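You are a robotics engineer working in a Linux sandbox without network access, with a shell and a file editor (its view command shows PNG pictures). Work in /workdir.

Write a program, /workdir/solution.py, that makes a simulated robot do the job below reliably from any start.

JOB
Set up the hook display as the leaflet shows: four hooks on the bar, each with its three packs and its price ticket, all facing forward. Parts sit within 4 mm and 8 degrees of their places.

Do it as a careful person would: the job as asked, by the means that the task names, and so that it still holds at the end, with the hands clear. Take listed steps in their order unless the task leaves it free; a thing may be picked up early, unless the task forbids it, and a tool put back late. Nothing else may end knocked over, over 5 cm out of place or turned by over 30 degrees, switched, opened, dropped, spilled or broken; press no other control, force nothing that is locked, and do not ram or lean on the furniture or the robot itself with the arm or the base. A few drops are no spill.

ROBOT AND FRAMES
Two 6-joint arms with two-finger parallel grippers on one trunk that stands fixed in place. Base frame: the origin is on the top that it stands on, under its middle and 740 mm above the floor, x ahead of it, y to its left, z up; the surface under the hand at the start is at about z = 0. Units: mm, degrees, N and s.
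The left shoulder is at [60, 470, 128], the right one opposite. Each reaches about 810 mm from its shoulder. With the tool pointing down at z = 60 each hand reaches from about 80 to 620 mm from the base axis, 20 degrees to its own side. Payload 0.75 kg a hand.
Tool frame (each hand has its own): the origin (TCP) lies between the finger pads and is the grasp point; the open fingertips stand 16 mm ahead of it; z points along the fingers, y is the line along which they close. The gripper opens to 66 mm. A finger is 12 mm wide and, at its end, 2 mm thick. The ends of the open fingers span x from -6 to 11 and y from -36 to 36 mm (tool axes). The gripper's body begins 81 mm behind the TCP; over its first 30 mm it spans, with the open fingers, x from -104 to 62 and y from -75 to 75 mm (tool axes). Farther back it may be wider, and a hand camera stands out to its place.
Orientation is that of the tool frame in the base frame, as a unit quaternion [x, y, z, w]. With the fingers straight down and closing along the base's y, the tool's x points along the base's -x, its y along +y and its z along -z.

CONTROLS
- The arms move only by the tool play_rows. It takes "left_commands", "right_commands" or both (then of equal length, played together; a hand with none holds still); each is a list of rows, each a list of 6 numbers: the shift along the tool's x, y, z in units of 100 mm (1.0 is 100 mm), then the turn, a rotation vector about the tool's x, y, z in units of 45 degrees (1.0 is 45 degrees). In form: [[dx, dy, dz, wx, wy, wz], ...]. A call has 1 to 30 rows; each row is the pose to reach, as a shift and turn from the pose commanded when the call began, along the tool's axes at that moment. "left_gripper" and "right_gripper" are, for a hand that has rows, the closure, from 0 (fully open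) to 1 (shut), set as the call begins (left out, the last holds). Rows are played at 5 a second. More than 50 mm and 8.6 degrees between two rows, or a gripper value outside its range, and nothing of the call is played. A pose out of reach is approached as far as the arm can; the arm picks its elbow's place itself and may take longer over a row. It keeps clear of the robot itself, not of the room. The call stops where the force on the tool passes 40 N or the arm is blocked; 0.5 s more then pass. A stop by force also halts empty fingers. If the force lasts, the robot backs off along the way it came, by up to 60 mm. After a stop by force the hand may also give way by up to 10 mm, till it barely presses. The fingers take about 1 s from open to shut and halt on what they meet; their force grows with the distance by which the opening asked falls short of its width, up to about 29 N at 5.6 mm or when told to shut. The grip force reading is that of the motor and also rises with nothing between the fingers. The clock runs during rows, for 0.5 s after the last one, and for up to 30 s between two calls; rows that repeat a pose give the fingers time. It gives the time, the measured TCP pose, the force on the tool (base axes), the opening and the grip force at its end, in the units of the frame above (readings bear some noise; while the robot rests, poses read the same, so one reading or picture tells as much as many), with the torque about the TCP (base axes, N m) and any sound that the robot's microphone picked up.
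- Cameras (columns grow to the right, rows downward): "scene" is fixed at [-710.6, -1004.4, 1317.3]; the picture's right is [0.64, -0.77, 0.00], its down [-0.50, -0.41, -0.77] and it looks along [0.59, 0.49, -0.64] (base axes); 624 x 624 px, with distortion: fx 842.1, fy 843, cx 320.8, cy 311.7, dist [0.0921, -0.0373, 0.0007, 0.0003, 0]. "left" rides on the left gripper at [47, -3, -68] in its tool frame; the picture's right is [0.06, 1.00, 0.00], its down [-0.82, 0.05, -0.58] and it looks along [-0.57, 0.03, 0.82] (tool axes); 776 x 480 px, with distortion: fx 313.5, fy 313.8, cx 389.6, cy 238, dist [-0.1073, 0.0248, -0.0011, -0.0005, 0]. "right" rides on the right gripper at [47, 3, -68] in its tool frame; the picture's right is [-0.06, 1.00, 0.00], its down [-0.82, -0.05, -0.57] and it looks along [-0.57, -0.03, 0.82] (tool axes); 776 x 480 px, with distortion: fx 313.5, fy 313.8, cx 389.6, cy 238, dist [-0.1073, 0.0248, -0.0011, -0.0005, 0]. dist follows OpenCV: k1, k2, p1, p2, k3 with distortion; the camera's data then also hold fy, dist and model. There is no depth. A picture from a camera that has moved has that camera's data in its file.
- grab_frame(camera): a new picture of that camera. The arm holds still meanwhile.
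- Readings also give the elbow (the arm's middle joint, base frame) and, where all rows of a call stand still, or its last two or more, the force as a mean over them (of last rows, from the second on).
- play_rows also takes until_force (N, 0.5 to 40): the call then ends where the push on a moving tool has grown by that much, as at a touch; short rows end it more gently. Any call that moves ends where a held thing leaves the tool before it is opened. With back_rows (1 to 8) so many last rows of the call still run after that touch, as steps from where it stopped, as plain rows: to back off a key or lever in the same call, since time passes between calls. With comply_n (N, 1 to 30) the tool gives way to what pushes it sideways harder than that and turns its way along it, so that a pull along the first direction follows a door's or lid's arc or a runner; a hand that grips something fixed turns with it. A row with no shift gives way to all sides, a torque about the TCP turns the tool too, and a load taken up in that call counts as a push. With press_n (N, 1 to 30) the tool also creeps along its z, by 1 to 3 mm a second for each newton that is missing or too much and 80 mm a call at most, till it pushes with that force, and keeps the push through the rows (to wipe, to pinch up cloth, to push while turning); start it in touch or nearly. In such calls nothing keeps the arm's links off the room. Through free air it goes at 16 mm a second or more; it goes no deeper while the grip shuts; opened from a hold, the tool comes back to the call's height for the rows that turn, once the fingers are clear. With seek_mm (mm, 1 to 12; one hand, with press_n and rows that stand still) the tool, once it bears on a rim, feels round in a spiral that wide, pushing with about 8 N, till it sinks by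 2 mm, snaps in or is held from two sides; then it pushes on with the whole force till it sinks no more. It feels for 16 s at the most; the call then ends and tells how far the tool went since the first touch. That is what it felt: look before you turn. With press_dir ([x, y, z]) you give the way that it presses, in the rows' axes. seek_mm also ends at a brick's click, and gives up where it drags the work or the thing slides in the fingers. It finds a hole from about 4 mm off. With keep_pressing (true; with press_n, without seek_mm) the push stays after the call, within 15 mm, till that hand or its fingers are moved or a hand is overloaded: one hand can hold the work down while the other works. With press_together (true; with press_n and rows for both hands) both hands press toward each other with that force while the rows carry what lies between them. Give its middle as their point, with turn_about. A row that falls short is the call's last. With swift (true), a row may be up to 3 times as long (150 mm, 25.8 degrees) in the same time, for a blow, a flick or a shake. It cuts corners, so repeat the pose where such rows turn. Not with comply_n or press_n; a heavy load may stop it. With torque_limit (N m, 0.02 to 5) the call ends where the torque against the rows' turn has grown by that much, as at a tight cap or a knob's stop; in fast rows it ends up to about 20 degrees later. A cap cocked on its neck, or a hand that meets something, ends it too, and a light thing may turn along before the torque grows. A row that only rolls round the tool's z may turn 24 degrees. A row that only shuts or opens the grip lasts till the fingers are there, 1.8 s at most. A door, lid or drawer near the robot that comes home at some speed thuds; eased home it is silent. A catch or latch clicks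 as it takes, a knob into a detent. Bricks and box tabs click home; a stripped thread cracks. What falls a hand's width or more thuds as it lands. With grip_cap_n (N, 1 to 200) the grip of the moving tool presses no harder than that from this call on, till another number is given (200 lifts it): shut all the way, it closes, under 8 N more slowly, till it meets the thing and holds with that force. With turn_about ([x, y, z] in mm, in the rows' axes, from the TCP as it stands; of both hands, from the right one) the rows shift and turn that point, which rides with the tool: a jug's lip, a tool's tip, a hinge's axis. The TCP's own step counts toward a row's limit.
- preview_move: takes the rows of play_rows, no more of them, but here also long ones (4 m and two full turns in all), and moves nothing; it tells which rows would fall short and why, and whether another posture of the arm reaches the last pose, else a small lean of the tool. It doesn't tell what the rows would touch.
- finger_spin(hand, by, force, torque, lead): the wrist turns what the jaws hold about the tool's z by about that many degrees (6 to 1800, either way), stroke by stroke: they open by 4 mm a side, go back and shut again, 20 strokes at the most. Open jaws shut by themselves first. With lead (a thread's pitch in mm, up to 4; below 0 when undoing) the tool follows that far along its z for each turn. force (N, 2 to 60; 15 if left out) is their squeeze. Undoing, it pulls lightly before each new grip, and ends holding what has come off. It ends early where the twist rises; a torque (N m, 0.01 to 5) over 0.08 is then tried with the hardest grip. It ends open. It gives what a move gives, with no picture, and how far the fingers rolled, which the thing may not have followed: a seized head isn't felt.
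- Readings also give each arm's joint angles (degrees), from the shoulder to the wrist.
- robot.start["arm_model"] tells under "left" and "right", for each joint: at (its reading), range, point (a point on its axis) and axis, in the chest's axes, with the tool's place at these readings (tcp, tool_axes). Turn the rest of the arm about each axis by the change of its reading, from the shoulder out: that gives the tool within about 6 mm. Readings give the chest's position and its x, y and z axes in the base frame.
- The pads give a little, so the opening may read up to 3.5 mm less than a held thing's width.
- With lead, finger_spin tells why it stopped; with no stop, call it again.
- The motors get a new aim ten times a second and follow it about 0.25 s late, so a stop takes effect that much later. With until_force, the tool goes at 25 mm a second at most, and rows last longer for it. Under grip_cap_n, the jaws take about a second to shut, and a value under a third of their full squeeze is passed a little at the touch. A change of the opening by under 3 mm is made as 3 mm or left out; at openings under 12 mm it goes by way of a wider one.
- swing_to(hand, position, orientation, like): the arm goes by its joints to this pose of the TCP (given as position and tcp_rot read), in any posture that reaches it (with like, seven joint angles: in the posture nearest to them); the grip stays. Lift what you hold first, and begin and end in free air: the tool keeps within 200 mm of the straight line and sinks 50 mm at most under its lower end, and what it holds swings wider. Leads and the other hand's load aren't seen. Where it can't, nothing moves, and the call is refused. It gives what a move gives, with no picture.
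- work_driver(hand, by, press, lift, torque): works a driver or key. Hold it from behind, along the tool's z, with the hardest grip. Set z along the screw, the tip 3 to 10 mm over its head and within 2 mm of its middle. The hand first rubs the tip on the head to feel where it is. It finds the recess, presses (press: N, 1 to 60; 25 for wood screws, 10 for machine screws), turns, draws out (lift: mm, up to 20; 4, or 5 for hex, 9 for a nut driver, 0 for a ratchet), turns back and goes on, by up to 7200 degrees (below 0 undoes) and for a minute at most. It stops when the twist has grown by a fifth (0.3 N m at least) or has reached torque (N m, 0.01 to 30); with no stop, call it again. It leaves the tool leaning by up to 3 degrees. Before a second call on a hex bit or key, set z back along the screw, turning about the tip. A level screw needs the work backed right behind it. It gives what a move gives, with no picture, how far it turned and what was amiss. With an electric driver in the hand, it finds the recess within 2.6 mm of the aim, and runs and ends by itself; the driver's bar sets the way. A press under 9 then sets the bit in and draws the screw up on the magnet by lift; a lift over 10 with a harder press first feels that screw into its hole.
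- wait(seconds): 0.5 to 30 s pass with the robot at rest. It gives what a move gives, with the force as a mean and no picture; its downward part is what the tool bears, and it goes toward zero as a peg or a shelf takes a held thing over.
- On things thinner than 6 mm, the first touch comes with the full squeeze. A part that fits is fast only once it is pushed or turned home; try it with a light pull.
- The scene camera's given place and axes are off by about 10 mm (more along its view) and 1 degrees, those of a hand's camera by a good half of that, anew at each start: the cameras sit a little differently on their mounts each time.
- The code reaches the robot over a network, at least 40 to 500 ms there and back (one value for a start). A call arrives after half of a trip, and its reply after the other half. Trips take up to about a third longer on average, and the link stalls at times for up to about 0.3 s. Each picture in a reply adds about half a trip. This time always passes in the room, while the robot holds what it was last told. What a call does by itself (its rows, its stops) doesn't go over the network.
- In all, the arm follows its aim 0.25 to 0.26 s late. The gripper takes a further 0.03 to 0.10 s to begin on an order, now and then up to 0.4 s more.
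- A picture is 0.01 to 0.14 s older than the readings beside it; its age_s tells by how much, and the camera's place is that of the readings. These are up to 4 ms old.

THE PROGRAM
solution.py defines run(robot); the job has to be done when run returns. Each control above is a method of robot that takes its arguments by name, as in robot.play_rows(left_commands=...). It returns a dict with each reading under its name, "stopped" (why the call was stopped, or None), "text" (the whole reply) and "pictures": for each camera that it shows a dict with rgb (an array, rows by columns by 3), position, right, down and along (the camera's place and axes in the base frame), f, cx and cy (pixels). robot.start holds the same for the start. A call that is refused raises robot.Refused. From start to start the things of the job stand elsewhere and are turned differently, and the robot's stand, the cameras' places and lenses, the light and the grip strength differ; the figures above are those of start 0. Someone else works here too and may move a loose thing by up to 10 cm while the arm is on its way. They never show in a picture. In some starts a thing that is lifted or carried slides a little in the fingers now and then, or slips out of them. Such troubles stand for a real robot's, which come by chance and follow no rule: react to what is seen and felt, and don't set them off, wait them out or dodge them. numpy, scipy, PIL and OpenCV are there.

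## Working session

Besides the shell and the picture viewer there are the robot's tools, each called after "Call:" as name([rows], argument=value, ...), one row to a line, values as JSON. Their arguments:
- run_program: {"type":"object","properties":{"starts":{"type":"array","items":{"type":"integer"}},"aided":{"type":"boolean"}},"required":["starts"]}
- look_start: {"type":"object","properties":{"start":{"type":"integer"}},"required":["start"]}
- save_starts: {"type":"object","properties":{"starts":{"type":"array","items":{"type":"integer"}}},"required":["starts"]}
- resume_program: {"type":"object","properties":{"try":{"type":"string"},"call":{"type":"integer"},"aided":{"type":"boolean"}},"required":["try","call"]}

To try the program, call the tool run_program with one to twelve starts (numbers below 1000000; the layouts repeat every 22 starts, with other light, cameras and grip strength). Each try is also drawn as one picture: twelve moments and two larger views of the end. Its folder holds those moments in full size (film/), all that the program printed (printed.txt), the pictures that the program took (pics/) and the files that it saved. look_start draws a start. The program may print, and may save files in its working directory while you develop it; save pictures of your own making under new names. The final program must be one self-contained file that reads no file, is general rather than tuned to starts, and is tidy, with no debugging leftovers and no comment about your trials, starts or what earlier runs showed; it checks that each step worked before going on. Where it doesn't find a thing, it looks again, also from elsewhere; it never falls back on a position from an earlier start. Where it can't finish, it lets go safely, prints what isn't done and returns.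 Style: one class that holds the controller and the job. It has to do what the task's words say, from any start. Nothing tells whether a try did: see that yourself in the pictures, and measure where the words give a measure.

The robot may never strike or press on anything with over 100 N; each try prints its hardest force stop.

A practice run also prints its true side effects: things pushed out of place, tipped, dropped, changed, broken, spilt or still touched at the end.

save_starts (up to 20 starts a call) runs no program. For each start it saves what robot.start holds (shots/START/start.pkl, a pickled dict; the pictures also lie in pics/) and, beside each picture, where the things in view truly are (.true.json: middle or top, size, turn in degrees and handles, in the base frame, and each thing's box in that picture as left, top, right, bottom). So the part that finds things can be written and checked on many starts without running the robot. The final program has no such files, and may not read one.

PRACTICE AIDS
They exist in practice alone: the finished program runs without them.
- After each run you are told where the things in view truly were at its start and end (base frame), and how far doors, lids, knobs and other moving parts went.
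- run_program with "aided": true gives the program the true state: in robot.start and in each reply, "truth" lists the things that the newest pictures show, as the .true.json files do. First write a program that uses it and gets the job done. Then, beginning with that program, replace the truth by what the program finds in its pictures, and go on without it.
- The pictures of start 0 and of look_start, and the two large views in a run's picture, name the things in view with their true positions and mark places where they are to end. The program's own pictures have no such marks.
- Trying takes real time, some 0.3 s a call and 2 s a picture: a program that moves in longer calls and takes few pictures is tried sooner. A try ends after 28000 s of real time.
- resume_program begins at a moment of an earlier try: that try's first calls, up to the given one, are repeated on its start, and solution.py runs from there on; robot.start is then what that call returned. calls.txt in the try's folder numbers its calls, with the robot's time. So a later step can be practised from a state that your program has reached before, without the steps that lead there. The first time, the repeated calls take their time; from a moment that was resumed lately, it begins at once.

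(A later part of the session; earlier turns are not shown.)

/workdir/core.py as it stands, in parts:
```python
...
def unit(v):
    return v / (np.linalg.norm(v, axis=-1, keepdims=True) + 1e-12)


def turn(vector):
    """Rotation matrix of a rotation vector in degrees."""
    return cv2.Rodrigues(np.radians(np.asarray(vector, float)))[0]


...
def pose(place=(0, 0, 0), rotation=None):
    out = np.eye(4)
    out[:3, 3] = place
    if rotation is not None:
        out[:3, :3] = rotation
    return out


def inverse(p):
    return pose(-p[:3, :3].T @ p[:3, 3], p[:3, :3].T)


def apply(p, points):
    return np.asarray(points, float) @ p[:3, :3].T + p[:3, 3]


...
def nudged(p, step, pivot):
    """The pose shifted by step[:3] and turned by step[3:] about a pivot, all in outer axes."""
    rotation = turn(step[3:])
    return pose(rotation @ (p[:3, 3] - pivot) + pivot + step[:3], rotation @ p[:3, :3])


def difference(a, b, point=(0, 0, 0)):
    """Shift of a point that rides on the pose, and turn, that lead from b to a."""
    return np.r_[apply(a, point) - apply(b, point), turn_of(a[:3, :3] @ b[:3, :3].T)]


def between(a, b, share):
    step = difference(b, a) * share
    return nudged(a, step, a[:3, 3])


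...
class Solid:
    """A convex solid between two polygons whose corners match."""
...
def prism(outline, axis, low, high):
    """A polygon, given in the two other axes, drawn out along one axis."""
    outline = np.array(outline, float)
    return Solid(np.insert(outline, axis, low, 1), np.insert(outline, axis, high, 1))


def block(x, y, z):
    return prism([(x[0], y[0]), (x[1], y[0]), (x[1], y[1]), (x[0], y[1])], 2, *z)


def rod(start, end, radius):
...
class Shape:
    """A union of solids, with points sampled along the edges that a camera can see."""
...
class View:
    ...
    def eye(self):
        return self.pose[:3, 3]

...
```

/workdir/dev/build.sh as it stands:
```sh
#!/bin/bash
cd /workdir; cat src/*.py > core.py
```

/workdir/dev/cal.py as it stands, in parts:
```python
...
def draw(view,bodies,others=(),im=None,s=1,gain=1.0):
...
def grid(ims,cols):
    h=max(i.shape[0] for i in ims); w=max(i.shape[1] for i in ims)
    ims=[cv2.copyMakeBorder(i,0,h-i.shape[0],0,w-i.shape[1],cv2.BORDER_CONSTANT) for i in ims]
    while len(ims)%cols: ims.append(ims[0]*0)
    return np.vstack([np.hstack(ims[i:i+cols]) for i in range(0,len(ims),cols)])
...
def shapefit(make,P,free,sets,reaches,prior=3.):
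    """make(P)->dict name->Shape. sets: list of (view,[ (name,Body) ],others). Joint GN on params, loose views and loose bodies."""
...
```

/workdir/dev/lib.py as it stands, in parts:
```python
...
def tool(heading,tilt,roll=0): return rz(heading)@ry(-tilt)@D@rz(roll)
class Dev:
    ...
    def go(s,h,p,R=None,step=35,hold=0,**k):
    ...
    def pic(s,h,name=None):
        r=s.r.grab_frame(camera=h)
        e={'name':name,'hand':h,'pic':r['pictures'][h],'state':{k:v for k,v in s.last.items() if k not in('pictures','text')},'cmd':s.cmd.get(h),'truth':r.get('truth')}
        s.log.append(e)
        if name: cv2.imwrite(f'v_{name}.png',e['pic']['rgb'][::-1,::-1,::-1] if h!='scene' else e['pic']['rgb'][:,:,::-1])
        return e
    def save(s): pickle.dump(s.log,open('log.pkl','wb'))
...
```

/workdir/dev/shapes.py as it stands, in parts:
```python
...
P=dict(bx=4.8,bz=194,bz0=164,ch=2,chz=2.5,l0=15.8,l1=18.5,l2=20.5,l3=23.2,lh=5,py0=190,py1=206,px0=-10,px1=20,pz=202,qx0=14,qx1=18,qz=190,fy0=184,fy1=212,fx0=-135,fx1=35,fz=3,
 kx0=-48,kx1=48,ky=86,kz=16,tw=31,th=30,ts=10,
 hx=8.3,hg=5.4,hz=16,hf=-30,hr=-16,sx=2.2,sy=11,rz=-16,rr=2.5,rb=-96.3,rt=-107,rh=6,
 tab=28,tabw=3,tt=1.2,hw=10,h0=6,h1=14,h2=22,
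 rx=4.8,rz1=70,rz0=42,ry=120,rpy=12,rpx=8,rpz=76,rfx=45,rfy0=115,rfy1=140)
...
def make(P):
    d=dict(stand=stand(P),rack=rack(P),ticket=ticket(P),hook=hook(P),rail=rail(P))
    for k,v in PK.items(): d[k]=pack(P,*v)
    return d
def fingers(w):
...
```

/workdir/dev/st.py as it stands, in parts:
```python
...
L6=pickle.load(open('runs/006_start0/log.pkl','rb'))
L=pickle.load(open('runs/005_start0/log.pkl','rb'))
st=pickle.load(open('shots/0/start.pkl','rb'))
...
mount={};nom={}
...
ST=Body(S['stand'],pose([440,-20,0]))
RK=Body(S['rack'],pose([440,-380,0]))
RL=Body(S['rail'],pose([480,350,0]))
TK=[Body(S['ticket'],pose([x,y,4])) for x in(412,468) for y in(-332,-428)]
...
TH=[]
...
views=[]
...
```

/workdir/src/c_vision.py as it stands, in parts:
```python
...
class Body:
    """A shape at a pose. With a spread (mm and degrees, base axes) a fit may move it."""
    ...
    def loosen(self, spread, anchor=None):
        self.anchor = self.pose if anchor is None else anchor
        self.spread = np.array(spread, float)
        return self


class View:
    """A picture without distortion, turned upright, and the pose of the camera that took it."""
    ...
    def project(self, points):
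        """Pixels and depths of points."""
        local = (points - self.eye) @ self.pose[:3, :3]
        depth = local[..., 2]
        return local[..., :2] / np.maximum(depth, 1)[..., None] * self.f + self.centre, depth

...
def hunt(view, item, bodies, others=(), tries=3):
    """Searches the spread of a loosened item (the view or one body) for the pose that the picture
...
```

View /workdir/tmp/a.png

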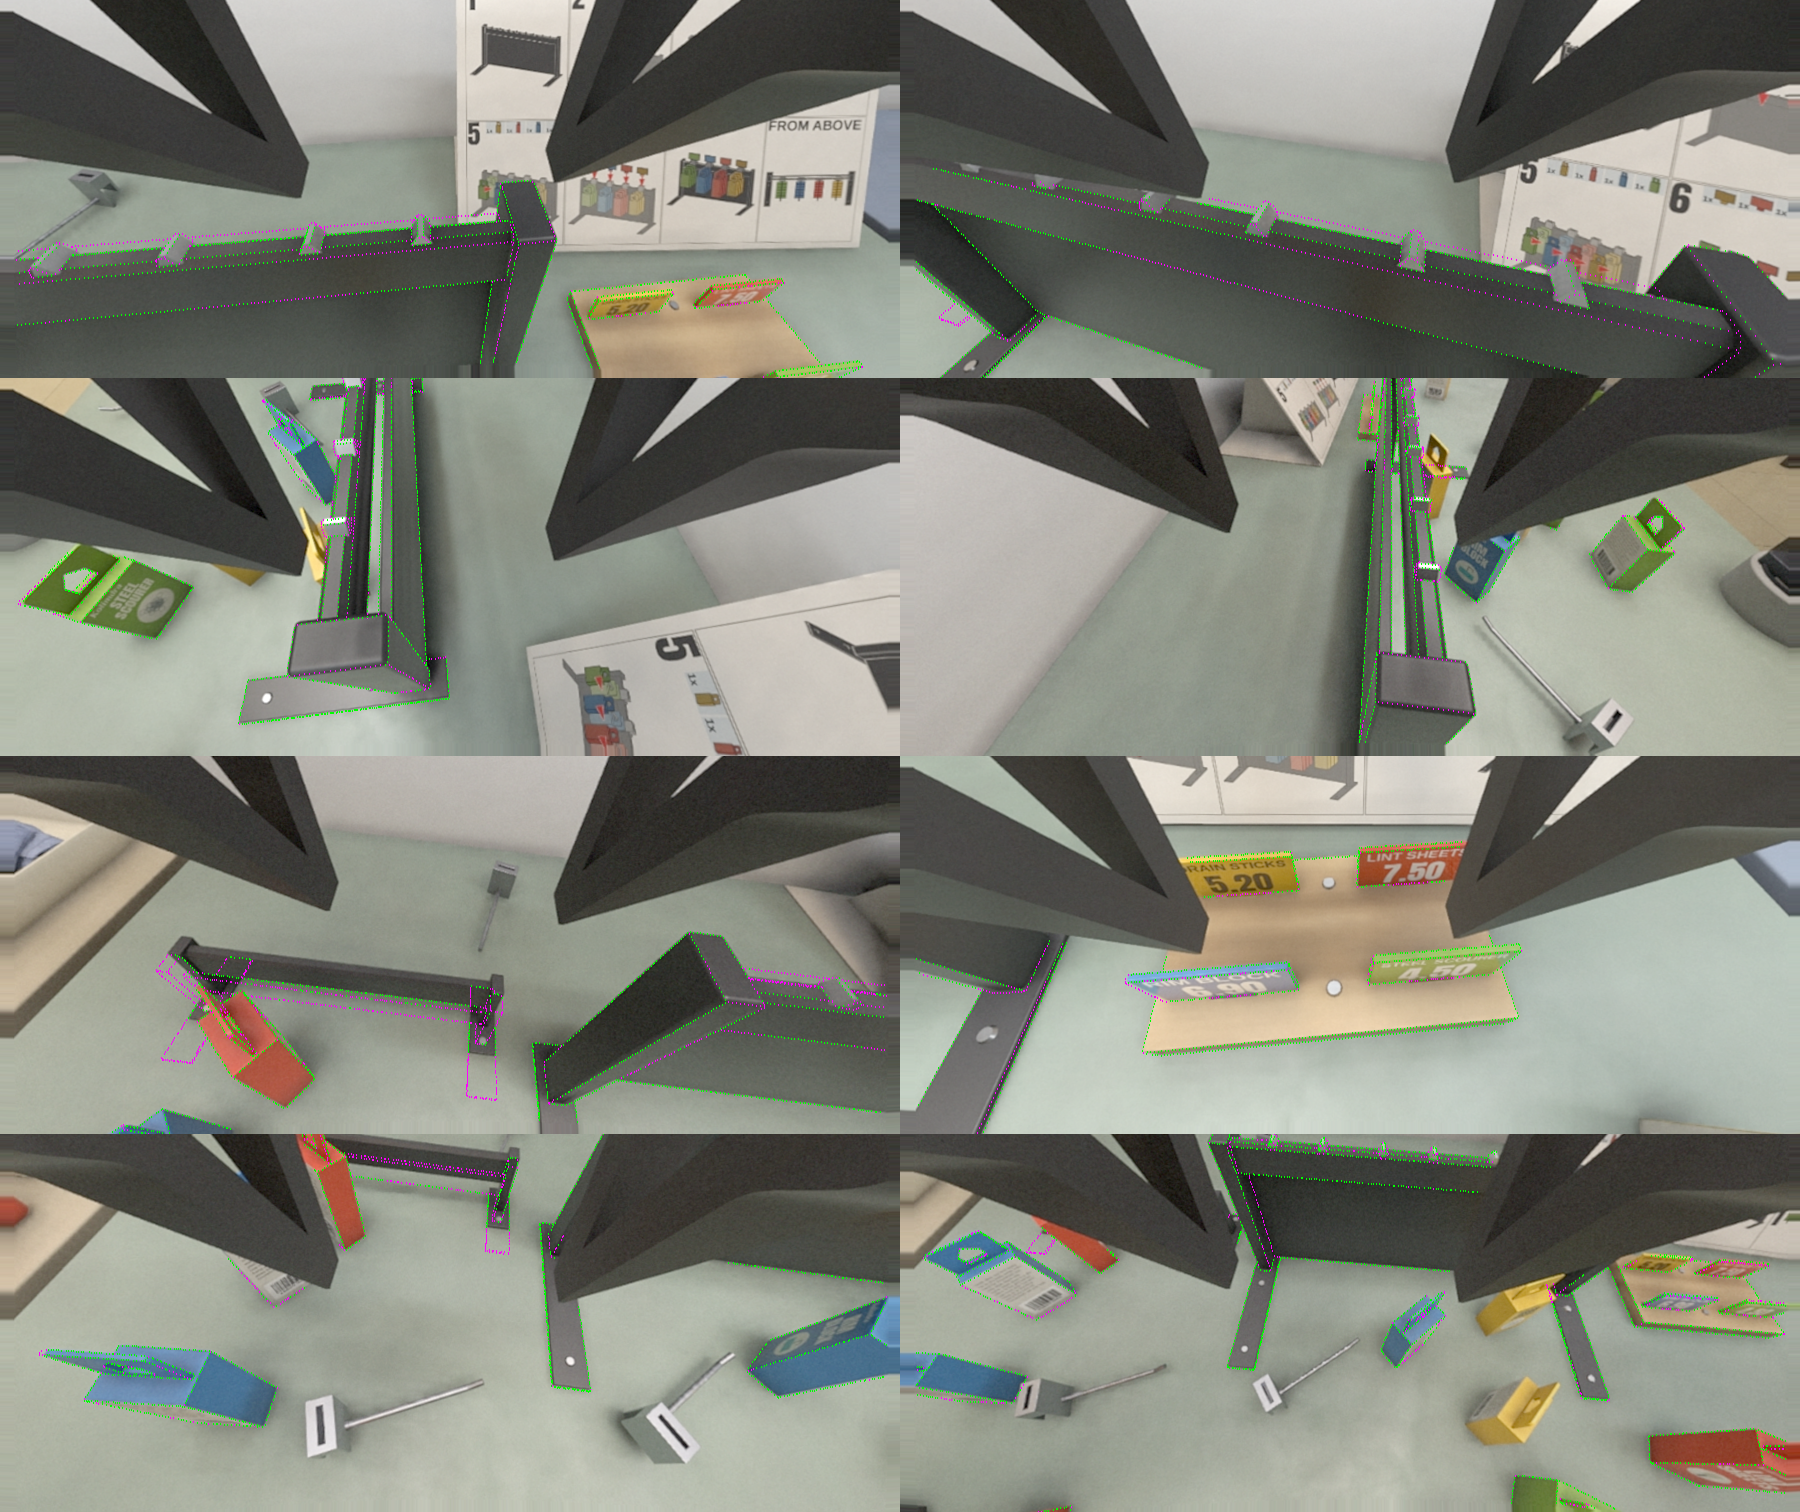

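```bash
cd /workdir; cat > src/b_arm.py <<'E'


# ----------------------------------------------------------------------------------------- arms

class Chain:
    """Kinematics of one arm: waist, shoulder, elbow, forearm roll, wrist pitch, wrist roll."""

    def __init__(self, model, chest):
        moving = [0, 1, 3, 4, 5, 6]
        self.at = np.array(model['at'])[moving]
        self.limits = np.array(model['range'], float)[moving] + [7, -7]
        self.points = np.array(model['point'])[moving] + chest
        self.axes = unit(np.array(model['axis'])[moving])
        self.tool = pose(np.array(model['tcp']) + chest,
                         Rotation.from_matrix(np.array(model['tool_axes']).T).as_matrix())
        self.shoulder = self.points[1]
        self.upper = np.linalg.norm(self.points[2] - self.shoulder)
        self.fore = np.linalg.norm(self.points[4] - self.points[2])
        self.hand = np.linalg.norm(self.tool[:3, 3] - self.points[4])
        rising = self.points[2] - self.shoulder
        self.ahead = np.cross(self.axes[1], Z)
        self.crook = np.degrees(np.arctan2(rising @ self.ahead, rising[2])) - self.at[1]
        self.sense = np.sign(self.axes[0, 2])

    def joints(self, tool):
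        """Joint angles for a tool pose with elbow up and wrist bent down, or None out of reach."""
        wrist = tool[:3, 3] - tool[:3, 2] * self.hand - self.shoulder
        span = np.linalg.norm(wrist)
        if not 120 < span < self.upper + self.fore - 1:
            return None
        waist = np.arctan2(wrist[1], wrist[0])
        lean = np.arctan2(np.hypot(*wrist[:2]), wrist[2]) - np.arccos(
            (self.upper ** 2 + span ** 2 - self.fore ** 2) / (2 * self.upper * span))
        bend = np.pi - np.arccos((self.upper ** 2 + self.fore ** 2 - span ** 2) / (2 * self.upper * self.fore))
        cw, sw, cp, sp = np.cos(waist), np.sin(waist), np.cos(lean + bend), np.sin(lean + bend)
        local = np.array([[cp * cw, cp * sw, -sp], [-sw, cw, 0], [sp * cw, sp * sw, cp]]) @ tool[:3, :3]
        return np.degrees([self.sense * waist, lean, bend,
                           self.sense * np.arctan2(local[1, 2], local[0, 2]),
                           np.arccos(np.clip(local[2, 2], -1, 1)),
                           self.sense * np.arctan2(local[2, 1], -local[2, 0])]) + [0, -self.crook, self.crook, 0, 0, 0]

    def forward(self, joints):
        """Tool pose, and each joint's point and axis."""
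        moved = np.eye(4)
        points, axes = [], []
        for point, axis, by in zip(self.points, self.axes, joints - self.at):
            points.append(apply(moved, point))
            axes.append(moved[:3, :3] @ axis)
            moved = moved @ nudged(np.eye(4), np.r_[0, 0, 0, axis * by], point)
        return moved @ self.tool, np.array(points), np.array(axes)

    def margin(self, joints):
        """Degrees to the nearest end of a joint's range."""
        return -180.0 if joints is None else min((joints - self.limits[:, 0]).min(),
                                                 (self.limits[:, 1] - joints).min())
E
dev/build.sh; cat > dev/st3.py <<'E'
from st import *
P.update(pickle.load(open('tmp/P.pkl','rb')))
P.update(rx=4.9,rz1=70,rz0=40,ry=120,rpy=10,rpx=8,rpz=73,rfx=30,rfy0=114,rfy1=138,qz=185,kx0=-50,kx1=50)
S=make(P);ST.shape=S['stand'];RL.pose=pose([492,372,0]);ST.pose=pose([435,-15,0]);RL.shape=S['rail'];RK.shape=S['rack']
for n,b in TH: b.shape=S[n]
RL.loosen([15,15,.01,.01,.01,.01])
for v in views: hunt(v,v,[ST]+TK+[b for n,b in TH]+[RK],allb)
named=[('stand',ST),('rail',RL)]
sets=[(v,named,allb) for v in views]
sp=[v.spread for v in views]
for v in views: v.spread=None
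hunt(views[14],RL,[RL],allb);print(RL.pose[:3,3])
shapefit(make,P,'qz rz1 rz0 ry rpy rpx rpz rfx rfy0 rfy1'.split(),sets,[10,8,6,5,4,3,3,2,2],prior=5);print(RL.pose[:3,3])
pickle.dump([(v.hand,v.read_tcp,v.pose@inverse(v.mount)) for v in views],open('tmp/err.pkl','wb'))
ims=[draw(views[i],[RL,ST],allb,gain=1.6)[250:,100:650] for i in(14,15)]
# hook
hs=[]
for e in L6[10:]:
    h=e['hand'];v=View(e['pic'],True); v.read_tcp=v.pose@inverse(nom[h]); v.pose=v.read_tcp@mount[h]; F2=fingers(e['state'][h+'_gripper_width']);v.riders=[(F2,inverse(mount[h]))]
    if e['name'] in('h4','h3','o4','o7'): continue
    T=tcp(e['state'],'left')
    G=pose([-5,0,19],np.diag([-1.,1,-1]))@pose([0,0,0],turn(Y*-7))
    if e['name'] in('h0','h1','h2'):
        G=pose([249.5,356,30],turn(Z*113)@turn(Y*-7))
    else: G=T@G
    b=Body(S['hook'],G); b.pivot=np.zeros(3); b.loosen([6,6,6,4,4,4])
    ot=[] if h=='left' else [Body(fingers(29.4),T)]
    print(e['name'],hunt(v,b,[b],[],tries=6),difference(b.pose,G).round(1))
    hs.append((v,[('hook',b)],[]))
shapefit(make,P,'hx hg hz hr sx sy rz rr rb rt rh'.split(),hs,[3,3,2,2,2,2],prior=3)
for v,bs,_ in hs:
    b=bs[0][1];c=v.project(b.middle)[0].astype(int)
    x0=int(np.clip(c[0]-137,0,600));y0=int(np.clip(c[1]-70,0,380))
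    ims.append(draw(v,[b],gain=1.5,s=2)[y0*2:y0*2+278,x0*2:x0*2+550])
cv2.imwrite('tmp/a.png',grid(ims,3))
C={h:Chain(st['arm_model'][h],np.array([0,0,128.])) for h in('left','right')}
for e in L[8:20:2]+L6[12:18:2]:
    h=e['hand'];q=np.array(e['state'][h+'_joint angles'])[[0,1,3,4,5,6]];T=tcp(e['state'],h)
    print(h,q,(C[h].joints(T)-q).round(1),difference(C[h].forward(q)[0],T).round(1))
E
python3 dev/st3.py
```

```text
0.8480483889579773 0.1092538833618164 [ 1.9 -0.7  2.9 -0.1 -0.1 -0.2]
0.7740980982780457 0.08886003494262695 [-8.3 -4.3  6.7  0.3 -0.   0.1]
[ 4.85793349e+02  3.71063467e+02 -2.73922773e-05]
med 0.23 qz=182.40(0.06), rz1=71.79(0.08), rz0=42.97(0.10), ry=120.47(0.08), rpy=9.07(0.10), rpx=7.67(0.05), rpz=78.03(0.12), rfx=30.32(0.10), rfy0=112.77(0.08), rfy1=137.06(0.10)
[4.84934690e+02 3.70115957e+02 3.81080811e-04]
h0 0.7629495859146118 [ 1.8 12.5 -2.6 -2.2 -2.2 -1.7]
h1 0.705522894859314 [ 1.7 10.1 -2.6 -3.9 -0.9 -3.8]
h2 0.7654707431793213 [ 2.7  6.8 -1.3 -3.8 -1.  -4.2]
h5 0.9333990812301636 [ 3.2 -1.4  1.8 -1.7  2.2 -2.1]
o0 0.7615416646003723 [-1.4 -4.8 -1.  -6.8  3.5 -3.6]
o1 0.7917579412460327 [-1.8 -5.4 -0.2 -8.   3.6 -2.3]
o2 0.7087592482566833 [-2.2 -7.3 -0.5 -2.   2.3 -2.3]
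o3 0.737384021282196 [-1.1 -9.4  2.4 -5.9  0.8 -2.6]
o5 0.9808982014656067 [ -1.7 -11.8   0.6  -0.2  -0.5  -0.8]
o6 0.8386584520339966 [-3.5 -8.3 -2.   0.3 -2.1 -0.9]
med 0.23 hx=8.21(0.03), hg=5.47(0.04), hz=16.07(0.11), hr=-16.27(0.10), sx=2.01(0.03), sy=10.93(0.06), rz=-17.04(0.09), rr=2.59(0.01), rb=-96.34(0.37), rt=-106.39(0.85), rh=5.05(0.42)
right [ 66.5  10.4  89.4 -44.7  67.3  79.6] [ 0.  -0.   0.1 -0.1 -0.   0. ] [-0.   0.2  0.   0.   0.  -0. ]
right [ 24.2 -12.1 103.4  19.2  65.5 -40.2] [-0.1 -0.   0.   0.1 -0.1 -0.2] [-0.3  0.3 -0.2 -0.1  0.1 -0. ]Traceback (most recent call last):
  File "/workdir/dev/st3.py", line 39, in <module>
    print(h,q,(C[h].joints(T)-q).round(1),difference(C[h].forward(q)[0],T).round(1))
               ~~~~~~~~~~~~~~^~
TypeError: unsupported operand type(s) for -: 'NoneType' and 'float'
```

View /workdir/tmp/a.png

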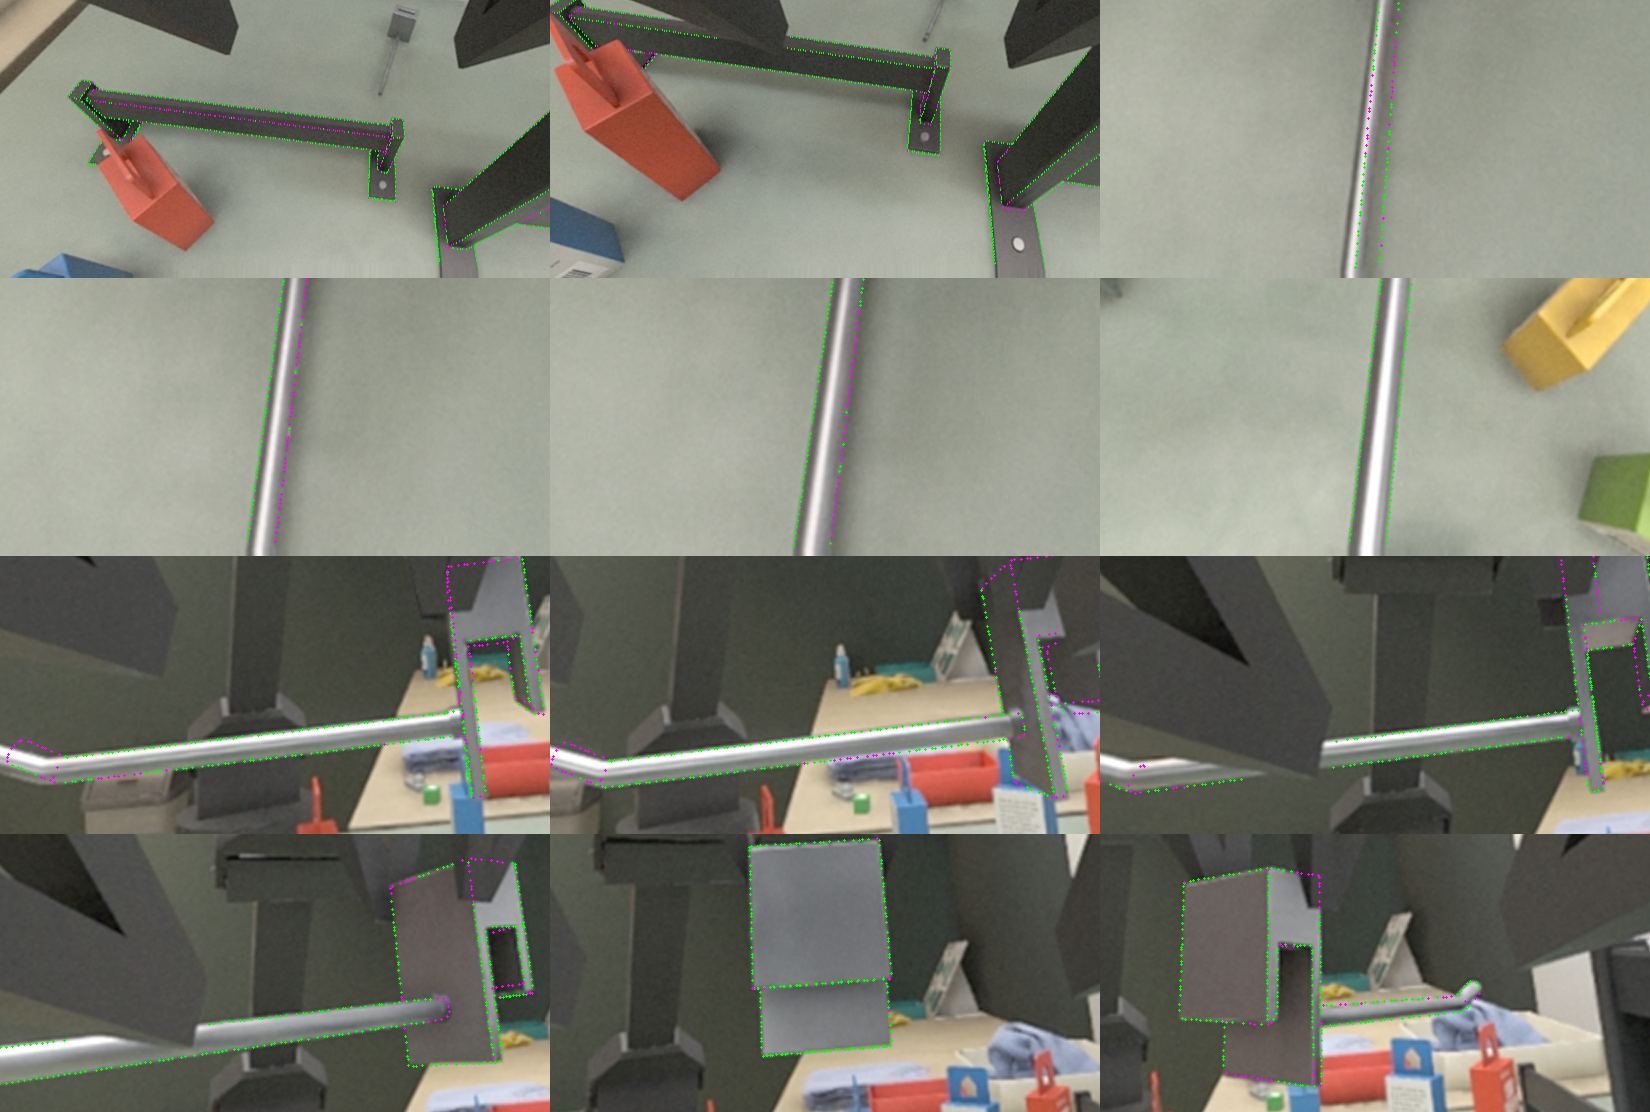

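```bash
cd /workdir
cat > src/b_things.py <<'E'


# --------------------------------------------------------------------------------------- things

COLOURS = ('green', 'blue', 'red', 'yellow')  # from left to right on the leaflet
NOTCHES = (135, 45, -45, -135)  # along the bar, from its middle
PACK_SIZES = {'green': (50, 104), 'blue': (46, 124), 'red': (44, 134), 'yellow': (48, 114)}
PACK_PLACES = (17, 45, 73)  # of each pack's middle, in front of its hook's plate
BAR_TOP = 205.0
PLATE, PRONG_Z, PRONG_TIP = 8.25, -17.0, np.array([-107.3, 0, -12.0])


def stand_shape():
    """Origin: on the table under the middle of the bar."""
    top = BAR_TOP
    solids = [prism([(-5, 173), (5, 173), (5, top - 3), (2.5, top), (-2.5, top), (-5, top - 3)], 1, -190.5, 190.5),
              block((13, 18), (-190.5, 190.5), (2.5, 182.4))]
    for s in (1, -1):
        solids += [block((-9.7, 20), (s * 190.5, s * 205.5), (2.5, 208.1)),
                   block((-135.5, 35.4), (s * 183, s * 213.6), (0, 2.5))]
        solids += [prism([(y + s * 16.9, top), (y + s * 24, top), (y + s * 21.5, top + 4.9),
                          (y + s * 19.4, top + 4.9)], 0, -5, 5) for y in NOTCHES]
    return Shape(solids, 1.0)


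def rail_shape():
    solids = [block((-5, 5), (-120.5, 120.5), (43, 71.8))]
    for s in (1, -1):
        solids += [block((-7.7, 7.7), (s * 120.5, s * 129.6), (2.5, 78)),
                   block((-30.3, 30.3), (s * 112.8, s * 137.1), (0, 2.5))]
    return Shape(solids, 1.5)


def hook_shape():
    """Origin: the middle of the seat that rests on the bar."""
    wide = (-15, 15)
    return Shape([block((-PLATE, -5.5), wide, (-30, 0)),
                  prism([(5.5, 0), (PLATE, 0), (PLATE, -16.2), (7.3, -16.2), (5.5, -13.7)], 1, *wide),
                  block((-PLATE, -2), wide, (0, 16)), block((2, PLATE), wide, (0, 16)),
                  block((-2, 2), (11, 15), (0, 16)), block((-2, 2), (-15, -11), (0, 16)),
                  block((-2, 2), (-11, 11), (0, 2)),
                  rod((-PLATE, 0, PRONG_Z), (-96.8, 0, PRONG_Z), 2.6),
                  rod((-96.3, 0, PRONG_Z), PRONG_TIP, 2.6)], 0.7)


def pack_shape(width, height):
    """Origin: the middle of the carton's top, where the tab with the hole stands."""
    solids = [block((-13, 13), (-width / 2, width / 2), (32.3 - height, 0)), block((-1, 1), (-8, 8), (0, 6))]
    for s in (1, -1):
        solids += [block((-1, 1), (s * 8, s * (width / 2 - 2)), (0, 32.3)),
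                   prism([(0, 25), (s * 8, 17), (s * 8, 32.3), (0, 32.3)], 0, -1, 1)]
    return Shape(solids, 0.8)


def ticket_shape():
    """Origin: the middle of the card's lower edge, where the stem begins."""
    return Shape([block((-1.5, 1.5), (-31, 31), (0, 33)), block((-1.5, 1.5), (-10, 10), (-13, 0))], 0.7)


def finger_shape():
    """One finger in tool axes, with its pad at y = 0."""
    waist = [(-14.8, 3.4, -18.5), (14.1, 3.8, -18.5), (14.4, 16.9, -18.5), (-14.8, 16.9, -18.5)]
    return [([(-2.5, 0, 16), (7.5, 0, 16), (7.5, 1.5, 16), (-2.5, 1.5, 16)], waist),
            (waist, [(-30, 7, -62), (27, 5, -62), (27, 26, -62), (-30, 26, -62)])]


STAND, RAIL, HOOK, TICKET = stand_shape(), rail_shape(), hook_shape(), ticket_shape()
RACK = Shape([block((-50, 50), (-85, 85), (0, 15.7))], 1.5)
PACKS = {colour: pack_shape(*size) for colour, size in PACK_SIZES.items()}
FINGERS = [Shape([Solid(np.array(a) * [1, s, 1], np.array(b) * [1, s, 1]) for a, b in finger_shape()], 0.5)
           for s in (1, -1)]
for _finger in FINGERS:
    _finger.real &= _finger.points[:, 2] > -17
E
dev/build.sh
cat > solution.py <<'E'
import sys; sys.path.insert(0,'/workdir/dev')
from lib import *
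import core
def run(robot):
    d=Dev(robot)
    g=[t for t in robot.start['truth'] if t['name']=='green price ticket'][0]['centre']
    S=np.array([g[0]+23,g[1]+413,0.])
    pickle.dump(robot.start,open('start.pkl','wb'))
    C={h:core.Chain(robot.start['arm_model'][h],np.array([0,0,128.])) for h in('left','right')}
    rng=np.random.default_rng(1)
    d.go('left',[330,400,290],tool(0,10))
    d.go('right',[330,-400,290],tool(0,10))
    for h,s in(('left',1),('right',-1)):
        d.go(h,[400,s*330,330],tool(0,65)); d.pic(h,'wall_'+h)
        n=0
        while n<16:
            p=np.array([rng.uniform(200,560),s*rng.uniform(-20,420),rng.uniform(245,300)])
            t=S+[-20,0,100]-p
            R=tool(np.degrees(np.arctan2(t[1],t[0]))+rng.uniform(-30,30),0)
            o=p-[60,s*470,0];o[2]=0;o/=np.linalg.norm(o)
            R=Rot.from_rotvec(np.cross(o,[0,0,1])*rng.uniform(0,35),degrees=True).as_matrix()@R
            T=core.pose(p,R);T0=core.pose(*d.cmd[h])
            if min(C[h].margin(C[h].joints(core.between(T0,T,k))) for k in np.linspace(0.05,1,12))<1 or np.hypot(*t[:2])<120: continue
            d.go(h,p,R); d.pic(h); n+=1
        p=S+[-60,s*135,250];R=tool(0,25)
        d.go(h,p+[0,0,30],R); d.go(h,p,R,hold=2); d.pic(h,None)
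        for ax in range(3):
            for k in (1,1,1,1,2,-1,-1,-2,-2,-2,-2):
                p=p+np.eye(3)[ax]*k; d.go(h,p,R,hold=1)
                if k in(2,) or (k==-2): d.pic(h)
                else: d.log.append({'hand':h,'name':None,'pic':None,'state':{k:v for k,v in d.last.items() if k not in('pictures','text','truth')},'cmd':d.cmd[h]})
        d.go(h,[330,s*400,290],tool(0,10))
    d.save()
E
```

```text
(no output)
```

Call:
run_program(starts=[0,4,10], aided=true)

```text
start 0: the program crashed; ended at 0 s after 0 calls; force stops 0; side effects: none; picture: runs/007_start0/film.png
truly, at the start (base frame, mm): display hook middle [604.0, 237.0, 23.0], turned -105.0 degrees; green price ticket middle [412.0, -428.0, 27.0], turned -90.0 degrees; scourer pack middle [70.0, -324.0, 52.0], turned -51.0 degrees; scourer pack middle [161.0, -34.0, 52.0], turned -92.0 degrees; scourer pack middle [202.0, -127.0, 52.0], turned 69.0 degrees; display hook middle [269.0, 310.0, 23.0], turned 23.0 degrees; blue price ticket middle [412.0, -332.0, 27.0], turned -90.0 degrees; rim block pack middle [361.0, 434.0, 62.0], turned 140.0 degrees; rim block pack middle [339.0, 0.0, 62.0], turned 133.0 degrees; rim block pack middle [259.0, 432.0, 62.0], turned 94.0 degrees; display hook middle [77.0, 172.0, 23.0], turned -74.0 degrees; red price ticket middle [468.0, -428.0, 27.0], turned -90.0 degrees; lint sheet pack middle [248.0, -274.0, 67.0], turned -112.0 degrees; lint sheet pack middle [153.0, 322.0, 67.0], turned -76.0 degrees; lint sheet pack middle [425.0, 407.0, 67.0], turned 55.0 degrees; display hook middle [302.0, 99.0, 23.0], turned 38.0 degrees
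truly, at the end (base frame, mm): display hook middle [604.0, 237.0, 23.0], turned -105.0 degrees; green price ticket middle [412.0, -428.0, 27.0], turned -90.0 degrees; scourer pack middle [70.0, -324.0, 52.0], turned -51.0 degrees; scourer pack middle [161.0, -34.0, 52.0], turned -92.0 degrees; scourer pack middle [202.0, -127.0, 52.0], turned 69.0 degrees; display hook middle [269.0, 310.0, 23.0], turned 23.0 degrees; blue price ticket middle [412.0, -332.0, 27.0], turned -90.0 degrees; rim block pack middle [361.0, 434.0, 62.0], turned 140.0 degrees; rim block pack middle [339.0, 0.0, 62.0], turned 133.0 degrees; rim block pack middle [259.0, 432.0, 62.0], turned 94.0 degrees; display hook middle [77.0, 172.0, 23.0], turned -74.0 degrees; red price ticket middle [468.0, -428.0, 27.0], turned -90.0 degrees; lint sheet pack middle [248.0, -274.0, 67.0], turned -112.0 degrees; lint sheet pack middle [153.0, 322.0, 67.0], turned -76.0 degrees; lint sheet pack middle [425.0, 407.0, 67.0], turned 55.0 degrees; display hook middle [302.0, 99.0, 23.0], turned 38.0 degrees
Traceback (most recent call last):
  File "solution.py", line 3, in <module>
    import core
ModuleNotFoundError: No module named 'core'

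start 4: the program crashed; ended at 0 s after 0 calls; force stops 0; side effects: none; picture: runs/007_start4/film.png
truly, at the start (base frame, mm): display hook middle [429.0, 436.0, 23.0], turned 68.0 degrees; green price ticket middle [362.0, -478.0, 27.0], turned -90.0 degrees; scourer pack middle [317.0, -372.0, 52.0], turned -114.0 degrees; scourer pack middle [263.0, 303.0, 52.0], turned 105.0 degrees; scourer pack middle [215.0, -72.0, 52.0], turned -27.0 degrees; display hook middle [445.0, 343.0, 23.0], turned 79.0 degrees; blue price ticket middle [362.0, -382.0, 27.0], turned -90.0 degrees; rim block pack middle [315.0, -110.0, 62.0], turned -111.0 degrees; rim block pack middle [236.0, -609.0, 62.0], turned 103.0 degrees; rim block pack middle [204.0, 381.0, 62.0], turned -30.0 degrees; display hook middle [522.0, 241.0, 15.0], turned 78.0 degrees; red price ticket middle [418.0, -478.0, 27.0], turned -90.0 degrees; lint sheet pack middle [312.0, -193.0, 67.0], turned 122.0 degrees; lint sheet pack middle [184.0, 252.0, 67.0], turned 84.0 degrees; lint sheet pack middle [80.0, 253.0, 67.0], turned 121.0 degrees; display hook middle [596.0, -88.0, 23.0], turned 158.0 degrees
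truly, at the end (base frame, mm): display hook middle [429.0, 436.0, 23.0], turned 68.0 degrees; green price ticket middle [362.0, -478.0, 27.0], turned -90.0 degrees; scourer pack middle [317.0, -372.0, 52.0], turned -114.0 degrees; scourer pack middle [263.0, 303.0, 52.0], turned 105.0 degrees; scourer pack middle [215.0, -72.0, 52.0], turned -27.0 degrees; display hook middle [445.0, 343.0, 23.0], turned 79.0 degrees; blue price ticket middle [362.0, -382.0, 27.0], turned -90.0 degrees; rim block pack middle [315.0, -110.0, 62.0], turned -111.0 degrees; rim block pack middle [236.0, -609.0, 62.0], turned 103.0 degrees; rim block pack middle [204.0, 381.0, 62.0], turned -30.0 degrees; display hook middle [522.0, 241.0, 15.0], turned 78.0 degrees; red price ticket middle [418.0, -478.0, 27.0], turned -90.0 degrees; lint sheet pack middle [312.0, -193.0, 67.0], turned 122.0 degrees; lint sheet pack middle [184.0, 252.0, 67.0], turned 84.0 degrees; lint sheet pack middle [80.0, 253.0, 67.0], turned 121.0 degrees; display hook middle [596.0, -88.0, 23.0], turned 158.0 degrees
Traceback (most recent call last):
  File "solution.py", line 3, in <module>
    import core
ModuleNotFoundError: No module named 'core'

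start 10: the program crashed; ended at 0 s after 0 calls; force stops 0; side effects: none; picture: runs/007_start10/film.png
truly, at the start (base frame, mm): display hook middle [191.0, 504.0, 23.0], turned -144.0 degrees; green price ticket middle [412.0, -328.0, 27.0], turned -90.0 degrees; scourer pack middle [89.0, -218.0, 52.0], turned -26.0 degrees; scourer pack middle [374.0, 515.0, 52.0], turned 35.0 degrees; scourer pack middle [314.0, -39.0, 52.0], turned -16.0 degrees; display hook middle [516.0, 467.0, 23.0], turned -22.0 degrees; blue price ticket middle [412.0, -232.0, 27.0], turned -90.0 degrees; rim block pack middle [331.0, 417.0, 62.0], turned 172.0 degrees; rim block pack middle [389.0, 59.0, 62.0], turned -70.0 degrees; rim block pack middle [522.0, 663.0, 62.0], turned 149.0 degrees; display hook middle [345.0, 637.0, 23.0], turned -115.0 degrees; red price ticket middle [468.0, -328.0, 27.0], turned -90.0 degrees; lint sheet pack middle [149.0, 12.0, 67.0], turned 101.0 degrees; lint sheet pack middle [243.0, 132.0, 67.0], turned -160.0 degrees; lint sheet pack middle [551.0, 294.0, 67.0], turned 52.0 degrees; display hook middle [562.0, 182.0, 23.0], turned -49.0 degrees
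truly, at the end (base frame, mm): display hook middle [191.0, 504.0, 23.0], turned -144.0 degrees; green price ticket middle [412.0, -328.0, 27.0], turned -90.0 degrees; scourer pack middle [89.0, -218.0, 52.0], turned -26.0 degrees; scourer pack middle [374.0, 515.0, 52.0], turned 35.0 degrees; scourer pack middle [314.0, -39.0, 52.0], turned -16.0 degrees; display hook middle [516.0, 467.0, 23.0], turned -22.0 degrees; blue price ticket middle [412.0, -232.0, 27.0], turned -90.0 degrees; rim block pack middle [331.0, 417.0, 62.0], turned 172.0 degrees; rim block pack middle [389.0, 59.0, 62.0], turned -70.0 degrees; rim block pack middle [522.0, 663.0, 62.0], turned 149.0 degrees; display hook middle [345.0, 637.0, 23.0], turned -115.0 degrees; red price ticket middle [468.0, -328.0, 27.0], turned -90.0 degrees; lint sheet pack middle [149.0, 12.0, 67.0], turned 101.0 degrees; lint sheet pack middle [243.0, 132.0, 67.0], turned -160.0 degrees; lint sheet pack middle [551.0, 294.0, 67.0], turned 52.0 degrees; display hook middle [562.0, 182.0, 23.0], turned -49.0 degrees
Traceback (most recent call last):
  File "solution.py", line 3, in <module>
    import core
ModuleNotFoundError: No module named 'core'
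```

```bash
cd /workdir; ls -l --time-style=full-iso runs/*/log.pkl runs/*/start.pkl
```

```text
-rw-r--r-- 1 agent agent 23504077 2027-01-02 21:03:17.630900800 +0000 runs/005_start0/log.pkl
-rw-r--r-- 1 agent agent 26859975 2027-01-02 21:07:13.374910743 +0000 runs/006_start0/log.pklls: cannot access 'runs/*/start.pkl': No such file or directory
```

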